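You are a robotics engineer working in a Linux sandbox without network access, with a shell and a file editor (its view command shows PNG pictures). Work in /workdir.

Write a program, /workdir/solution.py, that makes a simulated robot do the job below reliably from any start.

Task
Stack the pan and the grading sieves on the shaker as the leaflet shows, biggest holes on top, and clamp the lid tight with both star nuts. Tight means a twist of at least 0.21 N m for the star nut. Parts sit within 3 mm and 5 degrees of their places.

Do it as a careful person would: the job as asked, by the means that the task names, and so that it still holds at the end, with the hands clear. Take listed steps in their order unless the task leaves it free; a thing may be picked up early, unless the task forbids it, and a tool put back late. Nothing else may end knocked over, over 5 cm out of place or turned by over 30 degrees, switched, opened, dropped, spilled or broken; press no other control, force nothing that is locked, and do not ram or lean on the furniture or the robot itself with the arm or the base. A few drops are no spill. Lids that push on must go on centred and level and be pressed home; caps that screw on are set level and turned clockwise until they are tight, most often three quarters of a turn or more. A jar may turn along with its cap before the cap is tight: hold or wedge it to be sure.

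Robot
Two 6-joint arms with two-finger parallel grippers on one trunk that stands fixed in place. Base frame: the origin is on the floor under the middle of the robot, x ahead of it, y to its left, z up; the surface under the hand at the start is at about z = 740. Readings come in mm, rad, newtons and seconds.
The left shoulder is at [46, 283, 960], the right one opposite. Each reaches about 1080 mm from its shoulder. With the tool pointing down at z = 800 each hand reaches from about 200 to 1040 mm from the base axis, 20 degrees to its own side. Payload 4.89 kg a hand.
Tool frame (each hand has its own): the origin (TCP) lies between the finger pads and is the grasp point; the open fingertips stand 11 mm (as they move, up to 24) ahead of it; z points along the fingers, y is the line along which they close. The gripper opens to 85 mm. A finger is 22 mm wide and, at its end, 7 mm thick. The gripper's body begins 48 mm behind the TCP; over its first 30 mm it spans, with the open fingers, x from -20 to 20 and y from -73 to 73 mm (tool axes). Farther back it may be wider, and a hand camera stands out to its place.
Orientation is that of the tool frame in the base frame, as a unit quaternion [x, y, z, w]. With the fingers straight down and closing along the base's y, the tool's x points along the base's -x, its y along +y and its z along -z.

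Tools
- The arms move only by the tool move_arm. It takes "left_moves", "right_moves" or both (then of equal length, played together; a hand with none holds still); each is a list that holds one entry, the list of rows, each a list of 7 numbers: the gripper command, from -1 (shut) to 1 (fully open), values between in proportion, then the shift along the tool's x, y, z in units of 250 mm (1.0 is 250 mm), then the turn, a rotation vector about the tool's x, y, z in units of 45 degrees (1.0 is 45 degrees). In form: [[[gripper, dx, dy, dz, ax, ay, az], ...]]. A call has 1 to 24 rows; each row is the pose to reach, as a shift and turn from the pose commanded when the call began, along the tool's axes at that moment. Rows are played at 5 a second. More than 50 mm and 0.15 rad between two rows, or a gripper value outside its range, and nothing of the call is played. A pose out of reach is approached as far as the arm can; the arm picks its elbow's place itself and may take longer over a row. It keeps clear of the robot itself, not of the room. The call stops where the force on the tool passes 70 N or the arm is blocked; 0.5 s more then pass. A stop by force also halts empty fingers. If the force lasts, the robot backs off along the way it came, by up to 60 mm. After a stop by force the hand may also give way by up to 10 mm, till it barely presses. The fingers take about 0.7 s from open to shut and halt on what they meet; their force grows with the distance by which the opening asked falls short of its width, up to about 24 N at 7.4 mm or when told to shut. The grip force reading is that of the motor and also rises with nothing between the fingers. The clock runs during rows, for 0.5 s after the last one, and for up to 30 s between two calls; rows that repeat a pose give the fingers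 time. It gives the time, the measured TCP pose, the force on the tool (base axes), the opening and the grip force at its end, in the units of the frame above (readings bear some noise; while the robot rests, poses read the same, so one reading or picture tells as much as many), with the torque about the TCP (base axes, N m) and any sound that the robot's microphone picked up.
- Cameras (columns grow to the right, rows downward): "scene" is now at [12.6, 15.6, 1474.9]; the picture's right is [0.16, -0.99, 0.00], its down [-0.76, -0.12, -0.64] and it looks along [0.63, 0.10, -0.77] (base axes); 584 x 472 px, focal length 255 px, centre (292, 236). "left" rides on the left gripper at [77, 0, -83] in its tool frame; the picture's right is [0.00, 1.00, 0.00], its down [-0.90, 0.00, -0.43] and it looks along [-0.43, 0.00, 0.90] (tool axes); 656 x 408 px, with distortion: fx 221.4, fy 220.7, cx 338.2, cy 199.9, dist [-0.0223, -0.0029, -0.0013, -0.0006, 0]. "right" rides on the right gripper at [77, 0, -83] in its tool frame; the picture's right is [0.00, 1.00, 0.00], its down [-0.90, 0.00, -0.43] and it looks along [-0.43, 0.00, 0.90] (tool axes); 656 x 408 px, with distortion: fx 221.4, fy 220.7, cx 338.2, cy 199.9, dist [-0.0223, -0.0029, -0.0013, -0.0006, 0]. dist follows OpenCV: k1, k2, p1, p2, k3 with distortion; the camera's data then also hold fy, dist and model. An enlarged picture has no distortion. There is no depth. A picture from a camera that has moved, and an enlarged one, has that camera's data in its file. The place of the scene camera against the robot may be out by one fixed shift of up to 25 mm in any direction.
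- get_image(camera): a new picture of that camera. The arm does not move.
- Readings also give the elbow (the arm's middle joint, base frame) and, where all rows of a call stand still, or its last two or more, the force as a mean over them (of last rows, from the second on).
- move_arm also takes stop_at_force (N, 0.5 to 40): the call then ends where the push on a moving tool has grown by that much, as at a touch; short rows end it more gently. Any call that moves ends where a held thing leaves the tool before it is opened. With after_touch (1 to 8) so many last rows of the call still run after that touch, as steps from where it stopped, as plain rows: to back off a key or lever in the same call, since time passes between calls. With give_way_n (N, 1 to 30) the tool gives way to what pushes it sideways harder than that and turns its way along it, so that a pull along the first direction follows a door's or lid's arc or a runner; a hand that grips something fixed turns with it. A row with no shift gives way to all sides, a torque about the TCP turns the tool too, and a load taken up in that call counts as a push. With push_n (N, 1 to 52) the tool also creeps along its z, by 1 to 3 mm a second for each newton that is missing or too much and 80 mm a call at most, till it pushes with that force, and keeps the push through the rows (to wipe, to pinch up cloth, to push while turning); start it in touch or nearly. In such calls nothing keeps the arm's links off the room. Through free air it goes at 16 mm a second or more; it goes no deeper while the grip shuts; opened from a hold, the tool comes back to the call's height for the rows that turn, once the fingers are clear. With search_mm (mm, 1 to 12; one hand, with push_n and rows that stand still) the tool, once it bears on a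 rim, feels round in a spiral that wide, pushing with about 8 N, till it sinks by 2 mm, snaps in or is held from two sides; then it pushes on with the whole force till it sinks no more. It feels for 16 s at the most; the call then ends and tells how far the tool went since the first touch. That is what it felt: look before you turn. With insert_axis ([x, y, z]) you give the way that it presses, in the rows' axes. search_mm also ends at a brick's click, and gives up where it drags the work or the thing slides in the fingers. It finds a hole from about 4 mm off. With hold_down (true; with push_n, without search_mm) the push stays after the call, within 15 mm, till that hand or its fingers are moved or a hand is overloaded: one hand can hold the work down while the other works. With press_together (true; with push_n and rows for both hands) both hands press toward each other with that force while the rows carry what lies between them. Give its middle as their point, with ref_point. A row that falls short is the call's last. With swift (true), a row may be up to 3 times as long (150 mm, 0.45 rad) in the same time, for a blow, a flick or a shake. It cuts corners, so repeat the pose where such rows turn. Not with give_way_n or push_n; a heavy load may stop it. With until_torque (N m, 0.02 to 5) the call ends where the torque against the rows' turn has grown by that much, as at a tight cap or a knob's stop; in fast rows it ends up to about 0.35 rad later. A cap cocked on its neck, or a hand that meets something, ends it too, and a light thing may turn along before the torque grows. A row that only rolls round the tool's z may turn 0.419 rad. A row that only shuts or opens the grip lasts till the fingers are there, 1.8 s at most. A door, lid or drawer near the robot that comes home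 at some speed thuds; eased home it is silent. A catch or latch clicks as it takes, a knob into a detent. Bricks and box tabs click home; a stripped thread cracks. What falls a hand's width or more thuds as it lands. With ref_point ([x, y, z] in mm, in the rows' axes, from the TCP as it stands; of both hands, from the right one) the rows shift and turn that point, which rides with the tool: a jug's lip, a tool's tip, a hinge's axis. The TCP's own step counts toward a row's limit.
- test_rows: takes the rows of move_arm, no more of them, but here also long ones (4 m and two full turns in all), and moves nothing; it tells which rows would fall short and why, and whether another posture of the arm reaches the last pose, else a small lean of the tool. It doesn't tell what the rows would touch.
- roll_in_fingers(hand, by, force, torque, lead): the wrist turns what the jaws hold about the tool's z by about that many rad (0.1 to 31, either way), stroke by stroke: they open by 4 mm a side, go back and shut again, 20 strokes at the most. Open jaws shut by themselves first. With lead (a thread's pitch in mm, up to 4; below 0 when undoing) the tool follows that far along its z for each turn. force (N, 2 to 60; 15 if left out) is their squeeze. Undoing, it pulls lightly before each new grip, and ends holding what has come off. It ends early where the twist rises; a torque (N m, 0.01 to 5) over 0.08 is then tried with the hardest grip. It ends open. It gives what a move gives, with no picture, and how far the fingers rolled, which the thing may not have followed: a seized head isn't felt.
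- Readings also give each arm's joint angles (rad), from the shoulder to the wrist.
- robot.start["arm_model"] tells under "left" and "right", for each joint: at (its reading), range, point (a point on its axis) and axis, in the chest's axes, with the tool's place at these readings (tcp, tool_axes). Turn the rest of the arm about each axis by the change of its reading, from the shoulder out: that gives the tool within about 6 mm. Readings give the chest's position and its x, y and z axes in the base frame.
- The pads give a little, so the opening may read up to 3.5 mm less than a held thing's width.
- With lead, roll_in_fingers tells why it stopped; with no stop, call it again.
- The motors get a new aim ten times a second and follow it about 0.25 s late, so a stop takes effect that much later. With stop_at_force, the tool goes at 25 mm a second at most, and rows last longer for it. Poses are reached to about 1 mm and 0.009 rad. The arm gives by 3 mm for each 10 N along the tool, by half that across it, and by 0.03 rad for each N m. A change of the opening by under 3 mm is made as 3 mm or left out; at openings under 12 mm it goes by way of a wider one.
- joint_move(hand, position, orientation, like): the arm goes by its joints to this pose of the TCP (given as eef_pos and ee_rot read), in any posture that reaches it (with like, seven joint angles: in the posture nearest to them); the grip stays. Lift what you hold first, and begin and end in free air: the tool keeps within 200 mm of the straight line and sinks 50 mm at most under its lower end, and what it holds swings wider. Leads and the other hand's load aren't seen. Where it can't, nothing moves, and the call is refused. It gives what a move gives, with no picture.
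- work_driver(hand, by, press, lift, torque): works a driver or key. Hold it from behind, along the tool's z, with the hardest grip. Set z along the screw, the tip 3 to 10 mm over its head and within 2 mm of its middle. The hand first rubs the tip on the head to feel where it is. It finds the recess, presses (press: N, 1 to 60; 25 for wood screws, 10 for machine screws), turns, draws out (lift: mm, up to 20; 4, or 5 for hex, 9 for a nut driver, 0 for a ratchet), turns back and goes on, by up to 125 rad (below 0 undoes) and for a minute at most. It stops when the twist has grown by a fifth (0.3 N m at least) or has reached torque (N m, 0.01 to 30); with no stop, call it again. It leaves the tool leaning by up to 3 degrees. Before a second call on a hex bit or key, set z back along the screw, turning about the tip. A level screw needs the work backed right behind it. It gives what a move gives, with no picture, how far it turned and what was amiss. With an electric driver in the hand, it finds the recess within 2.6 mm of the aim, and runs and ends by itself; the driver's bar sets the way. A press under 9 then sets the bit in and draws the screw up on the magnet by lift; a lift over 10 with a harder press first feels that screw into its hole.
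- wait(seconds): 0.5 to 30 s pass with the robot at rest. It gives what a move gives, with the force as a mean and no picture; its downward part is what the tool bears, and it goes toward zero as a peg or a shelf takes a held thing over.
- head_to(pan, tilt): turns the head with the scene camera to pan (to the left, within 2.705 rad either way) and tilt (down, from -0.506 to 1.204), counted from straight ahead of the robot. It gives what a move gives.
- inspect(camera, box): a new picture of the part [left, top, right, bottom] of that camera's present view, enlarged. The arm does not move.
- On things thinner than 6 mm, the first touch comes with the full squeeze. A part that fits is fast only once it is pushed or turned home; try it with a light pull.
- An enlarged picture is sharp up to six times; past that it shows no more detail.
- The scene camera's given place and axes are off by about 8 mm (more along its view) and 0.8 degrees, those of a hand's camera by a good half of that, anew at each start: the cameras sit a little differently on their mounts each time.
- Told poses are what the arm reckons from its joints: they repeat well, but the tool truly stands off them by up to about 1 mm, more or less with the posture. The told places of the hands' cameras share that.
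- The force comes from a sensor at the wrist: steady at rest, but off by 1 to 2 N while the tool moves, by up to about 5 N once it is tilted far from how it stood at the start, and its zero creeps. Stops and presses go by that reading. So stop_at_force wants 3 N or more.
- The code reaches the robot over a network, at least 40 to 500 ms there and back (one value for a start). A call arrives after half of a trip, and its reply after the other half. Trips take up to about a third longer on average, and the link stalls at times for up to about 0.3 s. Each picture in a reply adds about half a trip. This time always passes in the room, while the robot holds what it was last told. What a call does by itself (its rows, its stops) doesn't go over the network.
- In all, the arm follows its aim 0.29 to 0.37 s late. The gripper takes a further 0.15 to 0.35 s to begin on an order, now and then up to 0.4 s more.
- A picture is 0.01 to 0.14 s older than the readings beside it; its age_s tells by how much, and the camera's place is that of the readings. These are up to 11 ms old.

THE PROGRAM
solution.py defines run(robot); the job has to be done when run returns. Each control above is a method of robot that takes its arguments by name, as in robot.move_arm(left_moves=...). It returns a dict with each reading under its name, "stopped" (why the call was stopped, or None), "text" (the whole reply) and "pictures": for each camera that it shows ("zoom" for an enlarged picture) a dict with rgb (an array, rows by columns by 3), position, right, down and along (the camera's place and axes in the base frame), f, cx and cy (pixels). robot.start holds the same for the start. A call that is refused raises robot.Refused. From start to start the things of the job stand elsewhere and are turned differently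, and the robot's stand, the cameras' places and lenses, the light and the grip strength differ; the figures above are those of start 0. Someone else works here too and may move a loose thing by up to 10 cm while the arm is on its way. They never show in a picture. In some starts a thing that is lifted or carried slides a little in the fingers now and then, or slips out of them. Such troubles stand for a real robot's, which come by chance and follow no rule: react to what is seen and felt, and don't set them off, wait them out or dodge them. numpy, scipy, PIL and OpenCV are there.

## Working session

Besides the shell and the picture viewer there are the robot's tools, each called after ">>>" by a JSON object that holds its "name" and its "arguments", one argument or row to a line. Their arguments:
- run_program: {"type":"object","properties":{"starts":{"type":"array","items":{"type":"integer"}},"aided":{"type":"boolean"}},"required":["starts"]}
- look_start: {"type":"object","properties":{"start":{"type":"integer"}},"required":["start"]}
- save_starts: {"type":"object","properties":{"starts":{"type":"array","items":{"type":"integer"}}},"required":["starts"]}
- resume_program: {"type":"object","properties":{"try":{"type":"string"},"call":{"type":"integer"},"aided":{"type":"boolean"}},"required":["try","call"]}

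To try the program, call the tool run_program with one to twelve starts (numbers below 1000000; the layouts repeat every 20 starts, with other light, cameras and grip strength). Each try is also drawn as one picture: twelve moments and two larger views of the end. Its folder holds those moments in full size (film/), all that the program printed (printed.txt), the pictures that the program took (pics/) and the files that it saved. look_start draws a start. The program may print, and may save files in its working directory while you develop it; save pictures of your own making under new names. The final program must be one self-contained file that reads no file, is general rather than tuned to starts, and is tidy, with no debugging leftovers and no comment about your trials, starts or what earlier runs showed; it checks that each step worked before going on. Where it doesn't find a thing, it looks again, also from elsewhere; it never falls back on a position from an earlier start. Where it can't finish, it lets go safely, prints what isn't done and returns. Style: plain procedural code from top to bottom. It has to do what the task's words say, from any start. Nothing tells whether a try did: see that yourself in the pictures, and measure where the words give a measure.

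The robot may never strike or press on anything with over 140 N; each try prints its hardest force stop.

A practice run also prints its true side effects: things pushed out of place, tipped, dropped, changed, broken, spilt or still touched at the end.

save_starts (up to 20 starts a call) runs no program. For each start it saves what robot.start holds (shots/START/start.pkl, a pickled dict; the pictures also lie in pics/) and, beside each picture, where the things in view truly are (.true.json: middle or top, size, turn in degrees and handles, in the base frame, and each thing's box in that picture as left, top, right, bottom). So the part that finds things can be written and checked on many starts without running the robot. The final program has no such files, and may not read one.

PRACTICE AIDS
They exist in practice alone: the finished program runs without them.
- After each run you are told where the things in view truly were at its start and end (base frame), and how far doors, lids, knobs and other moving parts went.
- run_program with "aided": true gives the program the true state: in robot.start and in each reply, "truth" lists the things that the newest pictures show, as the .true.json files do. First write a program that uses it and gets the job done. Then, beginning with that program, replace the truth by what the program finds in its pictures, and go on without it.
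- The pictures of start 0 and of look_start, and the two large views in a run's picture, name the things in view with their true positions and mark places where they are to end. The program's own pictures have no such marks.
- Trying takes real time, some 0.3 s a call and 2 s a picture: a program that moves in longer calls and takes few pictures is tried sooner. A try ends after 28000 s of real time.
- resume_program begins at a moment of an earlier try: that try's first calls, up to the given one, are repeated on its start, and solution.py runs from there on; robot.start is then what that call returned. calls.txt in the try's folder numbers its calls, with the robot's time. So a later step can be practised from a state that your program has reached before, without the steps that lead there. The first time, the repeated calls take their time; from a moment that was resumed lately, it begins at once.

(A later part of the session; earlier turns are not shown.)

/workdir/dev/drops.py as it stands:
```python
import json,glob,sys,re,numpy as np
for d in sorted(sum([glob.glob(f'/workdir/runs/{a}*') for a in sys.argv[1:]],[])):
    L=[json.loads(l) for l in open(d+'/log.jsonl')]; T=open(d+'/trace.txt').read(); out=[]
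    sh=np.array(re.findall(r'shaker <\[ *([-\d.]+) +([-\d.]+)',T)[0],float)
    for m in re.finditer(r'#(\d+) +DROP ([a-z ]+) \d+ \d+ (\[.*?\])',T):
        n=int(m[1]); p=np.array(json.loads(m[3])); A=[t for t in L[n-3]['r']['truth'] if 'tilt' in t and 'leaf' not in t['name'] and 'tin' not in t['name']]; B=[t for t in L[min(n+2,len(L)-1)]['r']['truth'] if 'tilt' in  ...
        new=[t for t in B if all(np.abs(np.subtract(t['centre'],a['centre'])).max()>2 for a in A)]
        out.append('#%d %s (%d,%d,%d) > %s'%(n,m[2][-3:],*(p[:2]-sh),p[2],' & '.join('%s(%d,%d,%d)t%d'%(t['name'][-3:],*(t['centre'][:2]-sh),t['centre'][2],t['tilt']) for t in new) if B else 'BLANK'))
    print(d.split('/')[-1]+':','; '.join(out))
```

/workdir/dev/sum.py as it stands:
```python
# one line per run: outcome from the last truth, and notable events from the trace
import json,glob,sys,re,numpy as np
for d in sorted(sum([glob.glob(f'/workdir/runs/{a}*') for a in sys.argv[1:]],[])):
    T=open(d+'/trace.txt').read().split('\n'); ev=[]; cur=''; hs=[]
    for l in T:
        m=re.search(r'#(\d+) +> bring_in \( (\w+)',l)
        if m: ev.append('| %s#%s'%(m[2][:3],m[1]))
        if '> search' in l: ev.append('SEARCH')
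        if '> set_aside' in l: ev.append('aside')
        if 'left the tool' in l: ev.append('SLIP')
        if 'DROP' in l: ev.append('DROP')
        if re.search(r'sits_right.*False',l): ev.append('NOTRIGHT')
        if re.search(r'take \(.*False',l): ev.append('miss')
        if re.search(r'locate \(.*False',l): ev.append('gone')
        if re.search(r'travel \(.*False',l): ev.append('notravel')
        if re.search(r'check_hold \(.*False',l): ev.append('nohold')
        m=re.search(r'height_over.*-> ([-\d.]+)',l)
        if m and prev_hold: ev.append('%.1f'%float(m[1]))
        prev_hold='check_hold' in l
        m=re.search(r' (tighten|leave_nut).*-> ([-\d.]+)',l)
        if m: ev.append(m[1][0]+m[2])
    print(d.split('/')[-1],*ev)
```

>>> {"name": "run_program", "arguments": {
  "starts": [1,4,7,9,14,15,16,18,19,20,22,26],
  "aided": true
}}

```text
start 1: the program ran to its end; ended at 942 s after 447 calls; force stops 0; side effects: none; picture: runs/018_start1/film.png
truly, at the start (base frame, mm): catch pan middle [709.0, -103.0, 757.0], turned 56.0 degrees; grading sieve middle [785.0, 357.0, 757.0], turned -167.0 degrees; grading sieve middle [538.0, -91.0, 757.0], turned -29.0 degrees; grading sieve middle [646.0, 518.0, 757.0], turned 19.0 degrees; grading sieve middle [879.0, -147.0, 757.0], turned 140.0 degrees; grading sieve middle [516.0, 304.0, 757.0], turned -124.0 degrees; clamp lid middle [806.0, 544.0, 760.0], turned -75.0 degrees; star nut middle [856.0, 261.0, 750.0], turned -108.0 degrees; star nut middle [856.0, 131.0, 750.0], turned -47.0 degrees
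truly, at the end (base frame, mm): catch pan middle [720.0, 140.0, 801.0], turned 81.0 degrees; grading sieve middle [720.0, 140.0, 829.0], turned 133.0 degrees; grading sieve middle [720.0, 139.0, 857.0], turned -25.0 degrees; grading sieve middle [720.0, 139.0, 885.0], turned -40.0 degrees; grading sieve middle [720.0, 140.0, 913.0], turned 156.0 degrees; grading sieve middle [720.0, 140.0, 941.0], turned -151.0 degrees; clamp lid middle [721.0, 141.0, 973.0], turned -90.0 degrees; star nut middle [720.0, 210.0, 980.0], turned -171.0 degrees; star nut middle [720.0, 70.0, 980.0], turned -2.0 degrees
The first nut holds 0.34 N m.
The second nut holds 0.38 N m.
real 1957 s, cpu 129 s

start 4: the program ran to its end; ended at 848 s after 405 calls; force stops 0; side effects: none; picture: runs/018_start4/film.png
truly, at the start (base frame, mm): catch pan middle [608.0, -362.0, 757.0], turned -168.0 degrees; grading sieve middle [727.0, 261.0, 757.0], turned -25.0 degrees; grading sieve middle [588.0, -109.0, 757.0], turned 162.0 degrees; grading sieve middle [466.0, 397.0, 757.0], turned -127.0 degrees; grading sieve middle [888.0, -29.0, 757.0], turned 119.0 degrees; grading sieve middle [519.0, 132.0, 757.0], turned 95.0 degrees; clamp lid middle [751.0, 411.0, 760.0], turned -8.0 degrees; star nut middle [525.0, 2.0, 750.0], turned 108.0 degrees; star nut middle [764.0, 70.0, 750.0], turned -119.0 degrees
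truly, at the end (base frame, mm): catch pan middle [670.0, 90.0, 801.0], turned -132.0 degrees; grading sieve middle [669.0, 91.0, 829.0], turned -12.0 degrees; grading sieve middle [669.0, 91.0, 857.0], turned 157.0 degrees; grading sieve middle [670.0, 91.0, 885.0], turned -174.0 degrees; grading sieve middle [670.0, 91.0, 913.0], turned 162.0 degrees; grading sieve middle [669.0, 91.0, 941.0], turned 80.0 degrees; clamp lid middle [669.0, 91.0, 973.0], turned -90.0 degrees; star nut middle [670.0, 20.0, 980.0], turned -150.0 degrees; star nut middle [670.0, 160.0, 980.0], turned -89.0 degrees
The first nut holds 0.38 N m.
The second nut holds 0.75 N m.
real 1799 s, cpu 78 s

start 7: the program ran to its end; ended at 1041 s after 405 calls; force stops 0; side effects: none; picture: runs/018_start7/film.png
truly, at the start (base frame, mm): catch pan middle [550.0, -326.0, 757.0], turned -99.0 degrees; grading sieve middle [778.0, 208.0, 757.0], turned 83.0 degrees; grading sieve middle [568.0, -181.0, 757.0], turned -62.0 degrees; grading sieve middle [435.0, 418.0, 757.0], turned 42.0 degrees; grading sieve middle [784.0, -323.0, 757.0], turned -169.0 degrees; grading sieve middle [478.0, 6.0, 757.0], turned -4.0 degrees; clamp lid middle [591.0, 242.0, 760.0], turned 102.0 degrees; star nut middle [797.0, 50.0, 750.0], turned -107.0 degrees; star nut middle [779.0, -168.0, 750.0], turned -54.0 degrees
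truly, at the end (base frame, mm): catch pan middle [670.0, 39.0, 801.0], turned -92.0 degrees; grading sieve middle [670.0, 39.0, 829.0], turned 112.0 degrees; grading sieve middle [671.0, 39.0, 857.0], turned -100.0 degrees; grading sieve middle [670.0, 40.0, 885.0], turned -16.0 degrees; grading sieve middle [670.0, 40.0, 913.0], turned -110.0 degrees; grading sieve middle [670.0, 40.0, 941.0], turned -4.0 degrees; clamp lid middle [670.0, 40.0, 973.0], turned 90.0 degrees; star nut middle [1134.0, -49.0, 755.0], turned 0.0 degrees; star nut middle [670.0, -30.0, 980.0], turned 53.0 degrees
Stopped: the second nut cannot be found
Not done: the first nut is not tight.
Not done: the second nut is not in its place.
real 1958 s, cpu 286 s

start 9: the program ran to its end; ended at 647 s after 320 calls; force stops 0; side effects: grade nut on the floor; picture: runs/018_start9/film.png
truly, at the start (base frame, mm): catch pan middle [622.0, -273.0, 757.0], turned 179.0 degrees; grading sieve middle [958.0, 105.0, 757.0], turned 13.0 degrees; grading sieve middle [655.0, -130.0, 757.0], turned -51.0 degrees; grading sieve middle [582.0, 470.0, 757.0], turned -62.0 degrees; grading sieve middle [963.0, -153.0, 757.0], turned -4.0 degrees; grading sieve middle [634.0, 281.0, 757.0], turned -148.0 degrees; clamp lid middle [834.0, 439.0, 760.0], turned 4.0 degrees; star nut middle [820.0, -57.0, 750.0], turned 166.0 degrees; star nut middle [764.0, -174.0, 750.0], turned 69.0 degrees
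truly, at the end (base frame, mm): catch pan middle [770.0, 139.0, 801.0], turned -121.0 degrees; grading sieve middle [769.0, 140.0, 829.0], turned -6.0 degrees; grading sieve middle [769.0, 140.0, 857.0], turned -7.0 degrees; grading sieve middle [769.0, 140.0, 885.0], turned -107.0 degrees; grading sieve middle [769.0, 140.0, 913.0], turned -3.0 degrees; grading sieve middle [769.0, 140.0, 941.0], turned -162.0 degrees; clamp lid middle [769.0, 139.0, 973.0], turned 90.0 degrees; star nut middle [764.0, -174.0, 750.0], turned 69.0 degrees
Stopped: the first nut cannot be found
Not done: the first nut is not in its place.
Not done: the second nut is not in its place.
real 1357 s, cpu 157 s

start 14: the program ran to its end; ended at 626 s after 319 calls; force stops 0; side effects: none; picture: runs/018_start14/film.png
truly, at the start (base frame, mm): catch pan middle [713.0, -242.0, 757.0], turned -35.0 degrees; grading sieve middle [876.0, 353.0, 757.0], turned 163.0 degrees; grading sieve middle [582.0, -12.0, 757.0], turned -129.0 degrees; grading sieve middle [659.0, 459.0, 757.0], turned 7.0 degrees; grading sieve middle [980.0, -90.0, 757.0], turned -1.0 degrees; grading sieve middle [602.0, 178.0, 757.0], turned -38.0 degrees; clamp lid middle [842.0, 537.0, 760.0], turned -117.0 degrees; star nut middle [956.0, 156.0, 750.0], turned 172.0 degrees; star nut middle [851.0, -88.0, 750.0], turned -128.0 degrees
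truly, at the end (base frame, mm): catch pan middle [770.0, 90.0, 801.0], turned 9.0 degrees; grading sieve middle [771.0, 90.0, 829.0], turned -177.0 degrees; grading sieve middle [606.0, 82.0, 757.0], turned -108.0 degrees; grading sieve middle [659.0, 459.0, 757.0], turned 7.0 degrees; grading sieve middle [980.0, -90.0, 757.0], turned -1.0 degrees; grading sieve middle [600.0, 186.0, 757.0], turned -38.0 degrees; clamp lid middle [842.0, 537.0, 760.0], turned -117.0 degrees; star nut middle [956.0, 156.0, 750.0], turned 172.0 degrees; star nut middle [851.0, -88.0, 750.0], turned -128.0 degrees
Stopped: no hand can take the green sieve where it lies
Not done: the green sieve is not in its place.
Not done: the yellow sieve is not in its place.
Not done: the red sieve is not in its place.
Not done: the black sieve is not in its place.
Not done: the lid is not in its place.
Not done: the first nut is not in its place.
Not done: the second nut is not in its place.
real 1292 s, cpu 209 s

start 15: the program ran to its end; ended at 1184 s after 487 calls; force stops 0; side effects: grade nut on the floor; picture: runs/018_start15/film.png
truly, at the start (base frame, mm): catch pan middle [526.0, -464.0, 757.0], turned 50.0 degrees; grading sieve middle [545.0, 253.0, 757.0], turned 88.0 degrees; grading sieve middle [580.0, -218.0, 757.0], turned 99.0 degrees; grading sieve middle [625.0, 420.0, 757.0], turned 90.0 degrees; grading sieve middle [826.0, -302.0, 757.0], turned 21.0 degrees; grading sieve middle [876.0, -94.0, 757.0], turned 117.0 degrees; clamp lid middle [743.0, 240.0, 760.0], turned -1.0 degrees; star nut middle [524.0, -26.0, 750.0], turned 140.0 degrees; star nut middle [752.0, -169.0, 750.0], turned 127.0 degrees
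truly, at the end (base frame, mm): catch pan middle [670.0, -9.0, 801.0], turned 119.0 degrees; grading sieve middle [670.0, -10.0, 829.0], turned 2.0 degrees; grading sieve middle [670.0, -10.0, 857.0], turned 141.0 degrees; grading sieve middle [670.0, -10.0, 885.0], turned 61.0 degrees; grading sieve middle [670.0, -10.0, 913.0], turned 22.0 degrees; grading sieve middle [670.0, -10.0, 941.0], turned 120.0 degrees; clamp lid middle [670.0, -10.0, 973.0], turned -90.0 degrees; star nut middle [496.0, -93.0, 750.0], turned 29.0 degrees
Stopped: the first nut cannot be found
Not done: the first nut is not in its place.
Not done: the second nut is not in its place.
real 2247 s, cpu 439 s

start 16: the program ran to its end; ended at 885 s after 429 calls; force stops 0; side effects: none; picture: runs/018_start16/film.png
truly, at the start (base frame, mm): catch pan middle [532.0, -294.0, 757.0], turned -141.0 degrees; grading sieve middle [731.0, 161.0, 757.0], turned -13.0 degrees; grading sieve middle [432.0, -47.0, 757.0], turned -9.0 degrees; grading sieve middle [440.0, 263.0, 757.0], turned 17.0 degrees; grading sieve middle [692.0, -343.0, 757.0], turned 136.0 degrees; grading sieve middle [483.0, 99.0, 757.0], turned -22.0 degrees; clamp lid middle [720.0, 328.0, 760.0], turned -4.0 degrees; star nut middle [702.0, -224.0, 750.0], turned -119.0 degrees; star nut middle [806.0, -105.0, 750.0], turned 119.0 degrees
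truly, at the end (base frame, mm): catch pan middle [620.0, -60.0, 801.0], turned -102.0 degrees; grading sieve middle [620.0, -60.0, 829.0], turned -69.0 degrees; grading sieve middle [620.0, -61.0, 857.0], turned -24.0 degrees; grading sieve middle [620.0, -61.0, 885.0], turned -28.0 degrees; grading sieve middle [621.0, -61.0, 913.0], turned -179.0 degrees; grading sieve middle [621.0, -61.0, 941.0], turned -19.0 degrees; clamp lid middle [621.0, -61.0, 973.0], turned -90.0 degrees; star nut middle [620.0, -130.0, 980.0], turned -172.0 degrees; star nut middle [620.0, 10.0, 980.0], turned -132.0 degrees
The first nut holds 0.35 N m.
The second nut holds 0.49 N m.
real 1894 s, cpu 108 s

start 18: the program ran to its end; ended at 514 s after 288 calls; force stops 0; side effects: none; picture: runs/018_start18/film.png
truly, at the start (base frame, mm): catch pan middle [684.0, -277.0, 757.0], turned -82.0 degrees; grading sieve middle [784.0, 294.0, 757.0], turned 90.0 degrees; grading sieve middle [545.0, -124.0, 757.0], turned -13.0 degrees; grading sieve middle [600.0, 469.0, 757.0], turned -169.0 degrees; grading sieve middle [831.0, -172.0, 757.0], turned -117.0 degrees; grading sieve middle [552.0, 212.0, 757.0], turned 46.0 degrees; clamp lid middle [810.0, 456.0, 760.0], turned -154.0 degrees; star nut middle [860.0, -30.0, 750.0], turned 0.0 degrees; star nut middle [598.0, 33.0, 750.0], turned -53.0 degrees
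truly, at the end (base frame, mm): 
Stopped: no hand can take the first nut where it lies
Not done: the first nut is not in its place.
Not done: the second nut is not in its place.
real 1180 s, cpu 117 s

start 19: the program ran to its end; ended at 482 s after 245 calls; force stops 0; side effects: grade nut is still touched; picture: runs/018_start19/film.png
truly, at the start (base frame, mm): catch pan middle [673.0, -327.0, 757.0], turned -94.0 degrees; grading sieve middle [700.0, 219.0, 757.0], turned 171.0 degrees; grading sieve middle [820.0, 3.0, 757.0], turned -144.0 degrees; grading sieve middle [460.0, 461.0, 757.0], turned -99.0 degrees; grading sieve middle [357.0, -130.0, 757.0], turned -70.0 degrees; grading sieve middle [392.0, 172.0, 757.0], turned -51.0 degrees; clamp lid middle [728.0, 398.0, 760.0], turned 167.0 degrees; star nut middle [427.0, 24.0, 750.0], turned -22.0 degrees; star nut middle [520.0, -163.0, 750.0], turned -139.0 degrees
truly, at the end (base frame, mm): catch pan middle [620.0, 40.0, 801.0], turned -32.0 degrees; grading sieve middle [620.0, 39.0, 829.0], turned 159.0 degrees; grading sieve middle [620.0, 39.0, 857.0], turned -143.0 degrees; grading sieve middle [620.0, 40.0, 885.0], turned 131.0 degrees; grading sieve middle [620.0, 40.0, 913.0], turned -116.0 degrees; grading sieve middle [620.0, 40.0, 941.0], turned -23.0 degrees; clamp lid middle [620.0, 40.0, 973.0], turned 90.0 degrees; star nut middle [172.0, -2.0, 749.0], turned 104.0 degrees; star nut middle [520.0, -163.0, 750.0], turned -139.0 degrees
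Stopped: the first nut cannot be found
Not done: the first nut is not in its place.
Not done: the second nut is not in its place.
real 1171 s, cpu 144 s

start 20: the program ran to its end; ended at 1039 s after 434 calls; force stops 0; side effects: grade nut on the floor; picture: runs/018_start20/film.png
truly, at the start (base frame, mm): catch pan middle [525.0, -284.0, 757.0], turned 66.0 degrees; grading sieve middle [818.0, 119.0, 757.0], turned 83.0 degrees; grading sieve middle [563.0, -63.0, 757.0], turned 108.0 degrees; grading sieve middle [378.0, 386.0, 757.0], turned 173.0 degrees; grading sieve middle [732.0, -218.0, 757.0], turned 21.0 degrees; grading sieve middle [506.0, 179.0, 757.0], turned 75.0 degrees; clamp lid middle [723.0, 331.0, 760.0], turned -17.0 degrees; star nut middle [809.0, -45.0, 750.0], turned -9.0 degrees; star nut middle [827.0, 9.0, 750.0], turned -97.0 degrees
truly, at the end (base frame, mm): catch pan middle [670.0, 91.0, 801.0], turned 112.0 degrees; grading sieve middle [670.0, 90.0, 829.0], turned -22.0 degrees; grading sieve middle [670.0, 90.0, 857.0], turned 120.0 degrees; grading sieve middle [670.0, 89.0, 885.0], turned 114.0 degrees; grading sieve middle [670.0, 90.0, 913.0], turned 32.0 degrees; grading sieve middle [670.0, 90.0, 941.0], turned 61.0 degrees; clamp lid middle [670.0, 90.0, 973.0], turned -90.0 degrees; star nut middle [827.0, 9.0, 750.0], turned -97.0 degrees
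Stopped: no hand can take the first nut where it lies
Not done: the first nut is not in its place.
Not done: the second nut is not in its place.
real 2108 s, cpu 451 s

start 22: the program ran to its end; ended at 421 s after 216 calls; force stops 0; side effects: none; picture: runs/018_start22/film.png
truly, at the start (base frame, mm): catch pan middle [606.0, -312.0, 757.0], turned -173.0 degrees; grading sieve middle [902.0, 135.0, 757.0], turned -131.0 degrees; grading sieve middle [816.0, -169.0, 757.0], turned 73.0 degrees; grading sieve middle [614.0, 317.0, 757.0], turned -155.0 degrees; grading sieve middle [897.0, -331.0, 757.0], turned 74.0 degrees; grading sieve middle [580.0, 175.0, 757.0], turned 174.0 degrees; clamp lid middle [839.0, 457.0, 760.0], turned -140.0 degrees; star nut middle [764.0, 226.0, 750.0], turned 123.0 degrees; star nut middle [609.0, 81.0, 750.0], turned 85.0 degrees
truly, at the end (base frame, mm): catch pan middle [513.0, 11.0, 757.0], turned -44.0 degrees; grading sieve middle [609.0, -251.0, 757.0], turned -103.0 degrees; grading sieve middle [636.0, -89.0, 757.0], turned 41.0 degrees; grading sieve middle [614.0, 317.0, 757.0], turned -155.0 degrees; grading sieve middle [897.0, -331.0, 757.0], turned 74.0 degrees; grading sieve middle [580.0, 175.0, 757.0], turned 174.0 degrees; clamp lid middle [839.0, 457.0, 760.0], turned -140.0 degrees; star nut middle [764.0, 226.0, 750.0], turned 123.0 degrees; star nut middle [572.0, 103.0, 753.0], turned -55.0 degrees
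Stopped: no hand can take the pan where it lies
Not done: the pan is not in its place.
Not done: the blue sieve is not in its place.
Not done: the green sieve is not in its place.
Not done: the yellow sieve is not in its place.
Not done: the red sieve is not in its place.
Not done: the black sieve is not in its place.
Not done: the lid is not in its place.
Not done: the first nut is not in its place.
Not done: the second nut is not in its place.
real 841 s, cpu 88 s

start 26: the program ran to its end; ended at 912 s after 478 calls; force stops 0; side effects: none; picture: runs/018_start26/film.png
truly, at the start (base frame, mm): catch pan middle [480.0, -463.0, 757.0], turned -91.0 degrees; grading sieve middle [472.0, -63.0, 757.0], turned 77.0 degrees; grading sieve middle [494.0, -209.0, 757.0], turned -161.0 degrees; grading sieve middle [631.0, 327.0, 757.0], turned 174.0 degrees; grading sieve middle [802.0, -396.0, 757.0], turned 67.0 degrees; grading sieve middle [508.0, 84.0, 757.0], turned -82.0 degrees; clamp lid middle [772.0, 171.0, 760.0], turned 79.0 degrees; star nut middle [797.0, -277.0, 750.0], turned -1.0 degrees; star nut middle [625.0, -309.0, 750.0], turned 128.0 degrees
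truly, at the end (base frame, mm): catch pan middle [670.0, -60.0, 801.0], turned -31.0 degrees; grading sieve middle [670.0, -60.0, 829.0], turned 56.0 degrees; grading sieve middle [670.0, -60.0, 857.0], turned -133.0 degrees; grading sieve middle [670.0, -60.0, 885.0], turned 127.0 degrees; grading sieve middle [670.0, -60.0, 913.0], turned 82.0 degrees; grading sieve middle [670.0, -60.0, 941.0], turned -92.0 degrees; clamp lid middle [670.0, -60.0, 973.0], turned 90.0 degrees; star nut middle [670.0, 10.0, 980.0], turned 39.0 degrees; star nut middle [670.0, -130.0, 980.0], turned 124.0 degrees
The first nut holds 0.33 N m.
The second nut holds 0.35 N m.
real 2445 s, cpu 95 s
```

```bash
cd /workdir; python3 dev/drops.py 018; python3 dev/sum.py 018
```

```text
018_start1: #43 pan (-154,-49,844) > pan(-65,-136,779)t32; #83 eve (-80,140,874) > eve(44,205,757)t0; #99 eve (-172,-13,873) > eve(-144,63,757)t0; #237 nut (84,-23,998) > nut(161,-39,750)t180; #276 nut (-59,-69,1025) > nut(300,-389,750)t180
018_start14: #69 eve (-173,12,873) > eve(-126,15,776)t27; #102 eve (-173,-13,903) > eve(-146,-10,757)t0; #120 eve (-47,-13,904) > eve(-165,-8,757)t180 & eve(-170,96,757)t0
018_start15: #60 eve (-174,-13,874) > eve(-182,18,757)t0 & nut(-166,-98,753)t45; #78 eve (-48,13,876) > pan(0,0,804)t4 & eve(-3,-9,836)t11; #97 eve (-170,193,846) > eve(-121,204,757)t0; #260 nut (-60,-70,1026) > nut(-174,-84,750)t0 & nut(-194,-414,756)t90; #318 nut (-60,68,1025) > nut(319,-615,16)t90
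018_start16: #43 pan (-173,-12,846) > pan(-124,-2,787)t23; #86 eve (-120,124,879) > eve(-139,160,788)t6 & eve(-140,158,757)t0; #160 eve (-174,12,959) > eve(-132,10,757)t0; #230 nut (21,30,1062) > BLANK; #269 nut (-86,153,944) > nut(-167,291,750)t180
018_start18: #69 eve (-118,148,885) > eve(9,178,757)t0; #102 eve (-173,12,903) > eve(-138,-74,757)t0 & nut(-107,-16,755)t90; #118 eve (-173,-13,902) > eve(-134,-20,772)t21 & nut(-87,-11,755)t90; #244 nut (-74,-205,948) > BLANK
018_start19: #95 eve (-175,-12,931) > eve(-129,28,757)t0; #194 nut (-60,-70,1027) > nut(-445,-44,749)t150
018_start20: #43 pan (-175,-95,847) > pan(-176,-205,776)t26; #99 eve (-173,-13,903) > eve(-138,-19,757)t0; #153 eve (-152,-143,916) > eve(-92,-159,757)t0; #223 nut (4,-136,1004) > BLANK
018_start22: #100 eve (-207,-154,844) > eve(-133,-128,757)t0; #135 pan (-117,-42,884) > pan(-256,-28,757)t180 & nut(-197,63,753)t45
018_start26: #75 eve (-72,13,876) > eve(-147,-3,757)t0; #126 eve (-174,-12,929) > eve(-126,31,757)t0 & eve(-166,156,757)t0; #177 eve (-83,28,959) > eve(-145,86,757)t0; #233 nut (-63,-93,1009) > nut(-121,55,750)t180; #273 nut (-85,65,988) > nut(-121,58,750)t0
018_start4: #47 nut (-187,176,836) > nut(-103,179,750)t0; #74 pan (-134,-203,844) > pan(-79,-340,757)t0; #136 eve (-173,-13,902) > eve(-135,-42,776)t25 & nut(-179,-134,750)t0; #154 eve (-47,-14,906) > eve(0,0,861)t6; #274 nut (-79,-80,992) > nut(-117,-101,753)t45
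018_start7: #43 pan (-164,-170,846) > pan(-117,-300,777)t28; #152 eve (-173,12,902) > eve(-127,-110,757)t0 & eve(-196,-30,757)t0; #168 eve (-173,-12,902) > eve(-164,69,757)t0 & eve(-199,-31,757)t0; #344 nut (105,13,983) > nut(463,-88,755)t90
018_start9: #93 eve (-157,-83,875) > eve(-129,-163,757)t0; #109 eve (-173,-11,875) > eve(-127,8,757)t0; #231 nut (-93,-113,964) > nut(-118,-143,750)t180; #272 nut (-60,-69,1026) > BLANK
018_start1 | pan#33 DROP notravel gone SEARCH | pan#55 1.4 | blu#72 DROP notravel | blu#89 DROP notravel | blu#105 0.8 | gre#122 SLIP notravel | gre#136 0.3 | yel#153 0.0 | red#170 1.1 | bla#188 0.8 | lid#205 0.9 | fir#227 DROP notravel | fir#242 aside | fir#254 aside | fir#266 DROP notravel gone SEARCH gone | fir#294 aside | fir#306 aside | fir#318 0.5 l1.25 | sec#361 0.4 t0.37 l0.51 t0.34 l0.86 t0.38 l0.76
018_start14 | pan#33 2.1 5.4 1.6 | blu#58 DROP notravel | blu#75 1.1 | gre#92 DROP notravel | gre#108 DROP | gre#125 gone SEARCH gone gone gone gone miss miss miss gone SEARCH gone gone gone gone miss miss gone SEARCH gone gone gone gone gone SEARCH gone gone gone gone gone SEARCH gone gone gone gone gone gone
018_start15 | pan#33 0.5 | blu#50 DROP notravel | blu#66 DROP NOTRIGHT aside DROP notravel NOTRIGHT aside | pan#118 0.2 | blu#135 0.8 | gre#152 0.4 | yel#169 6.3 4.6 0.9 | red#195 0.0 | bla#213 0.3 | lid#230 1.7 | fir#249 DROP notravel gone SEARCH | fir#271 notravel SEARCH notravel SEARCH aside | fir#296 aside | fir#308 DROP notravel gone SEARCH gone | fir#333 gone SEARCH SEARCH SEARCH SEARCH gone gone gone gone gone gone SEARCH gone SEARCH gone SEARCH gone SEARCH gone gone gone gone gone gone gone SEARCH SEARCH gone gone gone gone gone gone gone gone gone
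018_start16 | pan#33 DROP notravel | pan#47 0.5 | blu#64 miss DROP notravel gone SEARCH | blu#98 -0.2 | gre#115 -0.2 | yel#132 -0.3 | red#149 DROP notravel | red#166 0.5 | bla#183 0.4 | lid#200 1.5 | fir#219 DROP notravel | fir#234 aside | fir#247 aside | fir#259 DROP notravel | fir#275 aside | fir#287 aside | fir#299 0.0 l1.26 | sec#342 0.5 t0.35 l0.57 t0.35 l0.94 t0.49 l0.97
018_start18 | pan#33 2.4 4.3 -0.3 | blu#58 DROP notravel | blu#75 0.1 | gre#92 DROP notravel | gre#108 DROP notravel | gre#124 1.0 | yel#141 SLIP | yel#154 0.8 | red#171 3.4 3.4 -0.3 | bla#197 -1.0 | lid#214 0.3 | fir#233 DROP notravel gone SEARCH | fir#251 SEARCH SEARCH SEARCH SEARCH SEARCH SEARCH SEARCH SEARCH SEARCH SEARCH SEARCH SEARCH
018_start19 | pan#33 1.1 | blu#50 0.4 | gre#68 0.9 | yel#85 DROP notravel | yel#101 1.0 | red#118 0.7 | bla#135 0.9 | lid#152 SLIP notravel | lid#166 1.0 | fir#184 DROP notravel gone SEARCH gone gone gone gone gone gone gone gone gone
018_start20 | pan#33 DROP notravel gone SEARCH | pan#54 0.5 | blu#71 0.1 | gre#89 DROP notravel | gre#105 0.3 | yel#122 0.2 | red#139 DROP notravel | red#159 0.6 | bla#176 0.9 | lid#193 1.3 | fir#212 DROP notravel gone SEARCH gone gone gone gone | fir#256 SEARCH gone gone gone gone gone gone SEARCH gone SEARCH gone SEARCH miss gone SEARCH gone gone gone gone SEARCH SEARCH gone gone gone gone SEARCH gone gone gone gone SEARCH gone SEARCH gone gone gone gone
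018_start22 | pan#33 1.4 | blu#50 0.8 | gre#68 1.2 NOTRIGHT aside DROP notravel NOTRIGHT aside NOTRIGHT aside DROP notravel gone SEARCH | pan#146 miss miss miss miss miss gone SEARCH gone SEARCH miss gone SEARCH miss miss
018_start26 | pan#33 1.3 | blu#50 SLIP | blu#63 DROP | blu#81 0.0 | gre#98 0.3 | yel#115 DROP notravel | yel#132 0.8 | red#149 0.2 | bla#167 DROP notravel | bla#183 0.5 | lid#200 1.3 | fir#222 DROP notravel | fir#239 aside | fir#251 aside | fir#263 DROP notravel | fir#278 0.1 l1.41 | sec#321 0.1 t0.33 l0.85 t0.33 l0.56 t0.35 l0.51
018_start4 aside DROP notravel | pan#51 SLIP notravel | pan#64 DROP notravel | pan#78 0.5 | blu#95 0.9 | gre#113 SLIP | gre#126 DROP notravel | gre#142 DROP NOTRIGHT aside | gre#178 1.2 | yel#195 1.0 | red#212 0.7 | bla#229 0.9 | lid#246 1.3 | fir#264 DROP notravel | fir#278 2.2 1.8 l1.44 | sec#325 0.8 t0.45 l0.95 t0.38 l1.67 t0.75 l0.77
018_start7 | pan#33 DROP notravel gone SEARCH gone gone gone gone gone gone gone gone | pan#107 1.1 | blu#124 -0.0 | gre#142 DROP notravel | gre#158 DROP notravel | gre#174 0.7 | yel#191 0.3 | red#208 SLIP notravel | red#223 0.6 | bla#240 0.4 | lid#259 0.8 | fir#281 3.6 6.5 0.3 l1.45 | sec#333 DROP notravel gone SEARCH | sec#355 SEARCH SEARCH gone gone gone gone gone gone gone gone gone
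018_start9 | pan#33 3.0 3.8 5.3 5.5 5.0 5.1 5.4 5.6 1.4 | blu#82 DROP notravel | blu#99 DROP notravel | blu#115 0.5 | gre#132 0.5 | yel#149 0.3 | red#166 0.8 | bla#184 1.2 | lid#201 1.5 | fir#220 DROP notravel | fir#237 aside | fir#249 aside | fir#261 DROP notravel gone SEARCH gone gone gone gone gone gone gone gone gone
```

```bash
cd /workdir && grep -n "" runs/018_start22/trace.txt | sed -n '1,400p' | awk -F'#' '{split($2,a," "); if (a[1]>=30 && a[1]<=125) print}' | cut -c1-230 | grep -v "assign\|guesses" | head -120
```

```text
27:  57.5 #30   fit_thing (shaker) -> (<[768.   35.  785.7] y-0.3 t0.7> 0.99) <[768.7  34.5 783.8] y0.0 t0.0> 
28:  62.0 #31   travel ( right <[ 766.8   31.5 1053.3] y-117.3 t0.0> 30) -> True  
29:  62.0 #32   fit_thing (shaker) -> (<[766.3  38.6 788.3] y-0.0 t0.5> 1.00) <[765.   38.  783.8] y0.0 t0.0> 
30:  62.0 #33  calibrate ( right) -> ( ) bias [ 1.4 -0.7  0.4] corr [ 1.8 -0.2  4.7] [13.2  4.9 -2.2] shaker <[769.1  40.2 782.7] y0.0 t0.0> cpu 3.1
32:  62.0 #33 survey () -> None {'yellow sieve': '[615.1 319.2]', 'green sieve': '[ 813.1 -169.8]', 'blue sieve': '[903.1 136.2]', 'pan': '[ 603.1 -313.8]', 'black sieve': '[582.1 178.2]', 'red sieve': '[ 897.1 -331.8]', 'lid': '[
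33:  62.0 #33 > free_nuts ()
34:  62.0 #33  best_grasp ( first nut) -> (31.46 left <[765.1 226.2 765.7] y-75.0 t0.0>)  
35:  62.0 #33  best_grasp ( first nut) -> (31.46 left <[765.1 226.2 765.7] y0.0 t0.0>)  
36:  62.0 #33  best_grasp ( second nut) -> (14.29 right <[606.1  82.2 765.7] y-105.0 t0.0>)  
37:  62.0 #33  best_grasp ( second nut) -> (14.88 right <[606.1  82.2 765.7] y-75.0 t0.0>)  
38:  62.0 #33 free_nuts () -> None  
39:  62.0 #33 > bring_in ( pan)
40:  62.0 #33  best_grasp ( pan) -> (23.62 right <[ 559.8 -288.8  773.7] y-120.0 t0.0>)  
41:  71.5 #34  travel ( right <[ 559.8 -288.8  843.7] y-120.0 t0.0> 26) -> True  
43:  71.5 #36  fit_lying (pan) -> (<[ 605.1 -310.9  739.4] y-0.1 t0.6> 0.70) TRUE [606.0, -312.0] [740.0, 774.0] y-173.0 t0 
44:  71.5 #36  ring_name ( [ 605.1 -310.9  739.4]) -> pan  
46:  71.5 #36  locate ( right pan) -> True  
47:  71.5 #36  best_grasp ( pan) -> (12.30 right <[ 562.1 -285.7  774.7] y-120.1 t0.6>)  
48:  81.0 #40  take ( right pan <[ 562.1 -285.7  774.7] y-120.1 t0.6>) -> True z 844.8 F [0.3, -0.2, -1.4] T -0.03 w 3.6 31.2 
49:  83.7 #41  travel ( right <[595.8  27.3 845.7] y-75.0 t0.0>) -> True  
50:  83.7 #42  fit_thing (pan) -> (<[643.1  41.4 809.8] y45.1 t0.5> 0.79) TRUE [644.0, 41.0] [810.0, 846.0] y-127.0 t1 
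51:  83.7 #42  check_hold ( right) -> True <[ 1. 50. 36.] y-120.0 t0.4> 
52:  86.6 #44  fit_thing (pan) -> (<[768.7  39.6 810.4] y45.0 t0.1> 0.74) TRUE [769.0, 39.0] [811.0, 846.0] y-127.0 t0 
53:  86.6 #44  check_hold ( right) -> True <[ 1. 50. 36.] y-120.0 t0.5> 
54:  89.4 #46  ! stopped stopped in row 11 (right hand): the force on the tool changed by as much as was asked; the
55:  92.5 #47  fit_thing (pan) -> (<[768.9  40.4 783.9] y45.1 t0.0> 0.84) TRUE [770.0, 40.0] [784.0, 820.0] y-127.0 t1 
56:  92.5 #47  check_hold ( right) -> True <[ 0.9 50.  35.8] y-120.0 t0.2> 
57:  92.5 #47  height_over ( right <[769.1  40.2 782.7] y45.0 t0.0>) -> 1.35  
58:  92.5 #47 bring_in ( pan) -> (right <[769.1  40.2 782.7] y45.0 t0.0>)  cpu 1.9
59:  96.6 #50 fit_thing (pan) -> (<[768.9  40.5 783.5] y44.9 t0.5> 0.80) TRUE [770.0, 40.0] [784.0, 818.0] y-127.0 t0 
60:  96.6 #50 sits_right ( right pan) -> True  
61:  96.6 #50 > bring_in ( blue sieve)
62:  96.6 #50  best_grasp ( blue sieve) -> (41.62 left <[890.2 184.5 773.7] y15.0 t0.0>)  
63: 105.6 #52  travel ( left <[890.2 184.5 843.7] y15.0 t0.0> 26) -> True  
65: 105.6 #54  fit_lying (blue sieve) -> (<[901.  133.8 740.9] y0.0 t0.5> 0.83) TRUE [902.0, 135.0] [740.0, 774.0] y-131.0 t0 
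66: 105.6 #54  ring_name ( [901.  133.8 740.9]) -> blue sieve  
68: 105.6 #54  locate ( left blue sieve) -> True  
69: 105.6 #54  best_grasp ( blue sieve) -> (13.43 left <[888.  181.8 776.3] y15.0 t0.5>)  
70: 115.4 #58  take ( left blue sieve <[888.  181.8 776.3] y15.0 t0.5>) -> True z 846.5 F [0.3, -0.1, -1.7] T -0.01 w 3.6 30.5 
71: 119.1 #59  travel ( left <[595.9  53.1 874.8] y74.7 t0.0>) -> True  
72: 119.1 #60  fit_thing (blue sieve) -> (<[644.6  39.6 840.3] y59.4 t0.5> 0.89) TRUE [645.0, 41.0] [839.0, 875.0] y-71.0 t1 
73: 119.1 #60  check_hold ( left) -> True <[  0.1 -50.1  36.2] y15.0 t0.3> 
74: 122.2 #62  fit_thing (blue sieve) -> (<[768.5  41.3 839.3] y59.9 t0.4> 0.87) TRUE [769.0, 43.0] [839.0, 874.0] y-70.0 t1 
75: 122.2 #62  check_hold ( left) -> True <[  0.1 -50.1  36.1] y15.0 t0.2> 
76: 128.2 #65  fit_thing (blue sieve) -> (<[769.4  39.7 812.8] y59.9 t0.5> 0.89) TRUE [770.0, 41.0] [812.0, 847.0] y-70.0 t0 
77: 128.2 #65  check_hold ( left) -> True <[  0.  -50.2  35.8] y15.0 t0.8> 
78: 128.2 #65  height_over ( left <[769.1  39.9 811.8] y59.7 t0.0>) -> 0.79  
79: 128.2 #65 bring_in ( blue sieve) -> (left <[769.1  39.9 811.8] y59.7 t0.0>)  cpu 2.1
80: 132.4 #68 fit_thing (blue sieve) -> (<[769.1  40.  813.3] y59.8 t0.5> 0.84) TRUE [770.0, 41.0] [812.0, 846.0] y-70.0 t0 
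81: 132.4 #68 sits_right ( left blue sieve) -> True  
82: 132.4 #68 > bring_in ( green sieve)
83: 132.4 #68  best_grasp ( green sieve) -> (37.35 right <[ 764.8 -182.7  773.7] y-75.0 t0.0>)  
84: 140.9 #70  travel ( right <[ 764.8 -182.7  843.7] y-75.0 t0.0> 26) -> True  
86: 140.9 #72  fit_lying (green sieve) -> (<[ 814.3 -168.5  739.4] y-0.0 t0.3> 0.84) TRUE [816.0, -169.0] [740.0, 774.0] y73.0 t0 
87: 140.9 #72  ring_name ( [ 814.3 -168.5  739.4]) -> green sieve  
89: 140.9 #72  locate ( right green sieve) -> True  
90: 140.9 #72  best_grasp ( green sieve) -> (11.72 right <[ 766.  -181.2  774.5] y-75.0 t0.3>)  
91: 150.3 #76  take ( right green sieve <[ 766.  -181.2  774.5] y-75.0 t0.3>) -> True z 844.4 F [0.2, 0.2, -1.5] T 0.0 w 4.0 30.7 
92: 153.4 #77  travel ( right <[595.8  27.3 901.7] y-75.0 t0.0>) -> True  
93: 153.4 #78  fit_thing (green sieve) -> (<[644.   41.5 866.8] y-0.3 t0.1> 0.87) TRUE [645.0, 41.0] [867.0, 902.0] y75.0 t0 
94: 153.4 #78  check_hold ( right) -> True <[ 1.4 49.9 35.6] y-75.0 t0.2> 
95: 156.5 #80  fit_thing (green sieve) -> (<[769.2  40.5 866.1] y0.2 t0.5> 0.84) TRUE [770.0, 40.0] [866.0, 902.0] y76.0 t1 
96: 156.5 #80  check_hold ( right) -> True <[ 1.4 49.9 35.7] y-75.0 t0.2> 
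97: 159.3 #82  ! stopped stopped in row 11 (right hand): the force on the tool changed by as much as was asked; the
98: 162.5 #83  fit_thing (green sieve) -> (<[770.   40.7 841.6] y0.2 t0.6> 0.86) TRUE [770.0, 41.0] [840.0, 887.0] y76.0 t5 
99: 162.5 #83  check_hold ( right) -> True <[ 1.4 49.9 35.6] y-75.0 t0.2> 
100: 162.5 #83  height_over ( right <[769.1  40.2 838.7] y-0.0 t0.0>) -> 1.16  
101: 162.5 #83 bring_in ( green sieve) -> (right <[769.1  40.2 838.7] y-0.0 t0.0>)  cpu 2.1
102: 166.6 #86 fit_thing (green sieve) -> (<[770.   37.6 844.9] y0.2 t9.2> 0.80) TRUE [770.0, 40.0] [835.0, 890.0] y74.0 t9 
103: 171.5 #87 travel ( right <[ 764.8   37.3 1042.3] y33.0 t10.0> 30) -> True  
104: 171.5 #88 fit_thing (green sieve) -> (<[769.3  37.2 845.7] y0.3 t8.7> 0.90) TRUE [770.0, 40.0] [835.0, 890.0] y74.0 t9 
105: 176.4 #89 travel ( right <[ 727.2   42.4 1037.2] y133.0 t10.0> 30) -> True  
106: 176.4 #90 fit_thing (green sieve) -> (<[769.9  36.1 847.9] y0.3 t9.2> 0.71) TRUE [770.0, 40.0] [835.0, 890.0] y74.0 t9 
107: 176.4 #90 sits_right ( right green sieve) -> False  cpu 1.9
108: 176.4 #90 best_grasp ( green sieve) -> (18.70 right <[717.3  41.6 877.3] y90.3 t8.7>)  
109: 179.9 #91 travel ( right <[717.3  41.6 947.3] y90.3 t8.7> 26) -> True  
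111: 179.9 #93 fit_lying (green sieve) -> (<[769.2  37.1 845.4] y-3.3 t8.4> 0.80) TRUE [770.0, 40.0] [835.0, 890.0] y74.0 t9 cpu 1.4
113: 179.9 #93 locate ( right green sieve) -> True  cpu 1.5
114: 179.9 #93 best_grasp ( green sieve) -> (11.71 right <[717.3  44.5 876.8] y86.7 t8.4>)  
115: 190.2 #97 take ( right green sieve <[717.3  44.5 876.8] y86.7 t8.4>) -> True z 946.6 F [-0.2, 1.1, -1.7] T -0.01 w 4.0 31.2 
116: 190.2 #97 > put_down ( right)
117: 190.2 #97  > set_aside ( right)
118: 196.3 #100   DROP green sieve 6 11 [561.4, -114.9, 844.3]
119: 196.3 #100   travel ( right <[ 560.8 -114.4  843.7] y45.0 t0.0>) -> False  
120: 196.3 #100  set_aside ( right) -> None  
122: 199.9 #104  fit_lying (green sieve) -> (<[634.1 -89.2 739.6] y0.1 t0.2> 0.84) TRUE [636.0, -89.0] [740.0, 774.0] y41.0 t0 
123: 199.9 #104  ring_name ( [634.1 -89.2 739.6]) -> green sieve  
125: 199.9 #104  locate ( right green sieve) -> True  
126: 199.9 #104 put_down ( right) -> None  
127: 203.9 #105 travel ( right <[ 764.8   37.3 1014.3] y33.0 t10.0> 30) -> True  
128: 203.9 #106 fit_thing (blue sieve) -> (<[769.8  36.3 813.2] y59.8 t4.3> 0.37) TRUE [771.0, 35.0] [808.0, 862.0] y-61.0 t10 
129: 203.9 #106 fit_thing (blue sieve) -> (<[770.   31.9 818.4] y60.1 t10.4> 0.88) TRUE [771.0, 35.0] [808.0, 862.0] y-61.0 t10 
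130: 209.3 #107 travel ( right <[ 727.2   42.4 1009.2] y133.0 t10.0> 30) -> True  
131: 209.3 #108 fit_thing (blue sieve) -> (<[770.6  31.5 818.7] y60.1 t10.3> 0.73) TRUE [771.0, 35.0] [808.0, 862.0] y-61.0 t10 
132: 209.3 #108 sits_right ( right blue sieve) -> False  cpu 1.9
133: 209.3 #108 best_grasp ( blue sieve) -> (18.91 right <[717.9  37.4 849.6] y90.1 t10.4>)  
134: 212.9 #109 travel ( right <[717.9  37.4 919.6] y90.1 t10.4> 26) -> True  
136: 212.9 #111 fit_lying (blue sieve) -> (<[770.3  31.7 817.9] y-4.1 t10.3> 0.79) TRUE [771.0, 35.0] [808.0, 862.0] y-61.0 t10 cpu 1.4
138: 212.9 #111 locate ( right blue sieve) -> True  cpu 1.5
139: 212.9 #111 best_grasp ( blue sieve) -> (13.10 right <[718.3  40.8 848.6] y85.9 t10.3>)  
140: 223.3 #115 take ( right blue sieve <[718.3  40.8 848.6] y85.9 t10.3>) -> True z 918.7 F [-0.5, 1.8, -1.1] T 0.0 w 4.0 31.1 
141: 223.3 #115 > put_down ( right)
142: 223.3 #115  > set_aside ( right)
143: 226.5 #116   travel ( right <[ 568.3 -212.4  843.7] y45.0 t0.0>) -> True  
144: 226.5 #117   fit_thing (blue sieve) -> (<[ 603.3 -249.   813. ] y-44.6 t1.5> 0.84) TRUE [604.0, -248.0] [813.0, 850.0] y-103.0 t1 
145: 226.5 #117   check_hold ( right) -> True <[  1.5 -50.3  31.1] y90.0 t1.5> 
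146: 235.9 #121  set_aside ( right) -> None  
147: 235.9 #121 put_down ( right) -> None  
148: 239.5 #122 travel ( right <[706.   -0.9 969.2] y33.0 t34.0> 30) -> True  
149: 239.5 #123 fit_thing (pan) -> (<[769.5  33.2 785.9] y45.0 t1.8> 0.37) TRUE [770.0, 31.0] [781.0, 831.0] y-123.0 t7 
150: 239.5 #123 fit_thing (pan) -> (<[768.8  28.6 788.5] y46.0 t6.5> 0.79) TRUE [770.0, 31.0] [781.0, 831.0] y-123.0 t7 
151: 245.1 #124 travel ( right <[727.2  42.4 981.2] y133.0 t10.0> 30) -> True  
152: 245.1 #125 fit_thing (pan) -> (<[769.7  28.4 789.7] y46.0 t6.6> 0.59) TRUE [770.0, 31.0] [781.0, 831.0] y-123.0 t7 
153: 245.1 #125 fit_thing (pan) -> (<[769.7  28.5 789.5] y45.8 t6.6> 0.60) TRUE [770.0, 31.0] [781.0, 831.0] y-123.0 t7 
154: 245.1 #125 sits_right ( right pan) -> False  cpu 2.6
155: 245.1 #125 best_grasp ( pan) -> (23.65 right <[718.4  31.7 822.8] y91.0 t6.5>)  
```

```bash
cd /workdir && cat dev/lg.py; python3 dev/lg.py 018_start22 78-86 | cut -c1-260; python3 - <<'E'
import json
L=[json.loads(l) for l in open('/workdir/runs/018_start22/log.jsonl')]
for n in (47,50,65,68,80,81,82,83,84,85,86,104):
    r=L[n]['r']
    print(n,L[n]['name'],r['time_s'],[(t['name'][-5:],t['centre'],t.get('tilt'),t.get('foot_top_z')) for t in r.get('truth',[]) if abs(t['centre'][0]-770)<30 and abs(t['centre'][1]-40)<30 and 'tilt' in t])
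E
```

```text
import sys,json,glob,numpy as np
d=sorted(glob.glob(f'/workdir/runs/{sys.argv[1]}*'))[0]; R=[tuple(map(int,a.split('-'))) for a in sys.argv[2:]]
for l in open(d+'/log.jsonl'):
    e=json.loads(l); r=e['r']; kw=e['kw']
    if any(a<=e['n']<=b for a,b in R) and e['name']=='move_arm':
        h='left' if 'left_moves' in kw else 'right'; rows=np.array(kw.pop(h+'_moves')[0]); x=rows[-1]
        print(e['n'],r['time_s'],h[0],len(rows),'dz%.1f rz%.2f'%(x[3]*250,x[6]*np.pi/4),*kw.values(),'|',*r[h+'_eef_pos'],'q',r[h+'_joint angles'][6],'F',*r[h+'_ft_force'],'T',r[h+'_ft_torque'][2],'w',r[h+'_width'],'STOP' if r['stopped'] else '')
79 156.5 r 7 dz0.3 rz-0.01 | 721.8 25.7 902.1 q 1.728 F 0.7 0.5 -1.0 T -0.01 w 4.0 
81 159.3 r 6 dz17.8 rz0.00 5 | 721.2 26.0 884.0 q 1.74 F 1.0 -0.1 -1.0 T -0.01 w 4.0 
82 162.5 r 11 dz10.7 rz-0.01 3 | 721.5 26.2 875.3 q 1.731 F 0.9 0.3 0.3 T 0.0 w 4.0 STOP
84 165.1 r 3 dz0.0 rz0.00 | 721.4 26.1 875.6 q 1.731 F 0.7 0.1 -0.2 T 0.0 w 22.0 
85 166.6 r 3 dz-45.0 rz-0.00 | 721.2 26.0 920.2 q 1.731 F 0.7 -0.1 -0.3 T -0.02 w 22.0 Traceback (most recent call last):
  File "<stdin>", line 5, in <module>
KeyError: 'time_s'
```

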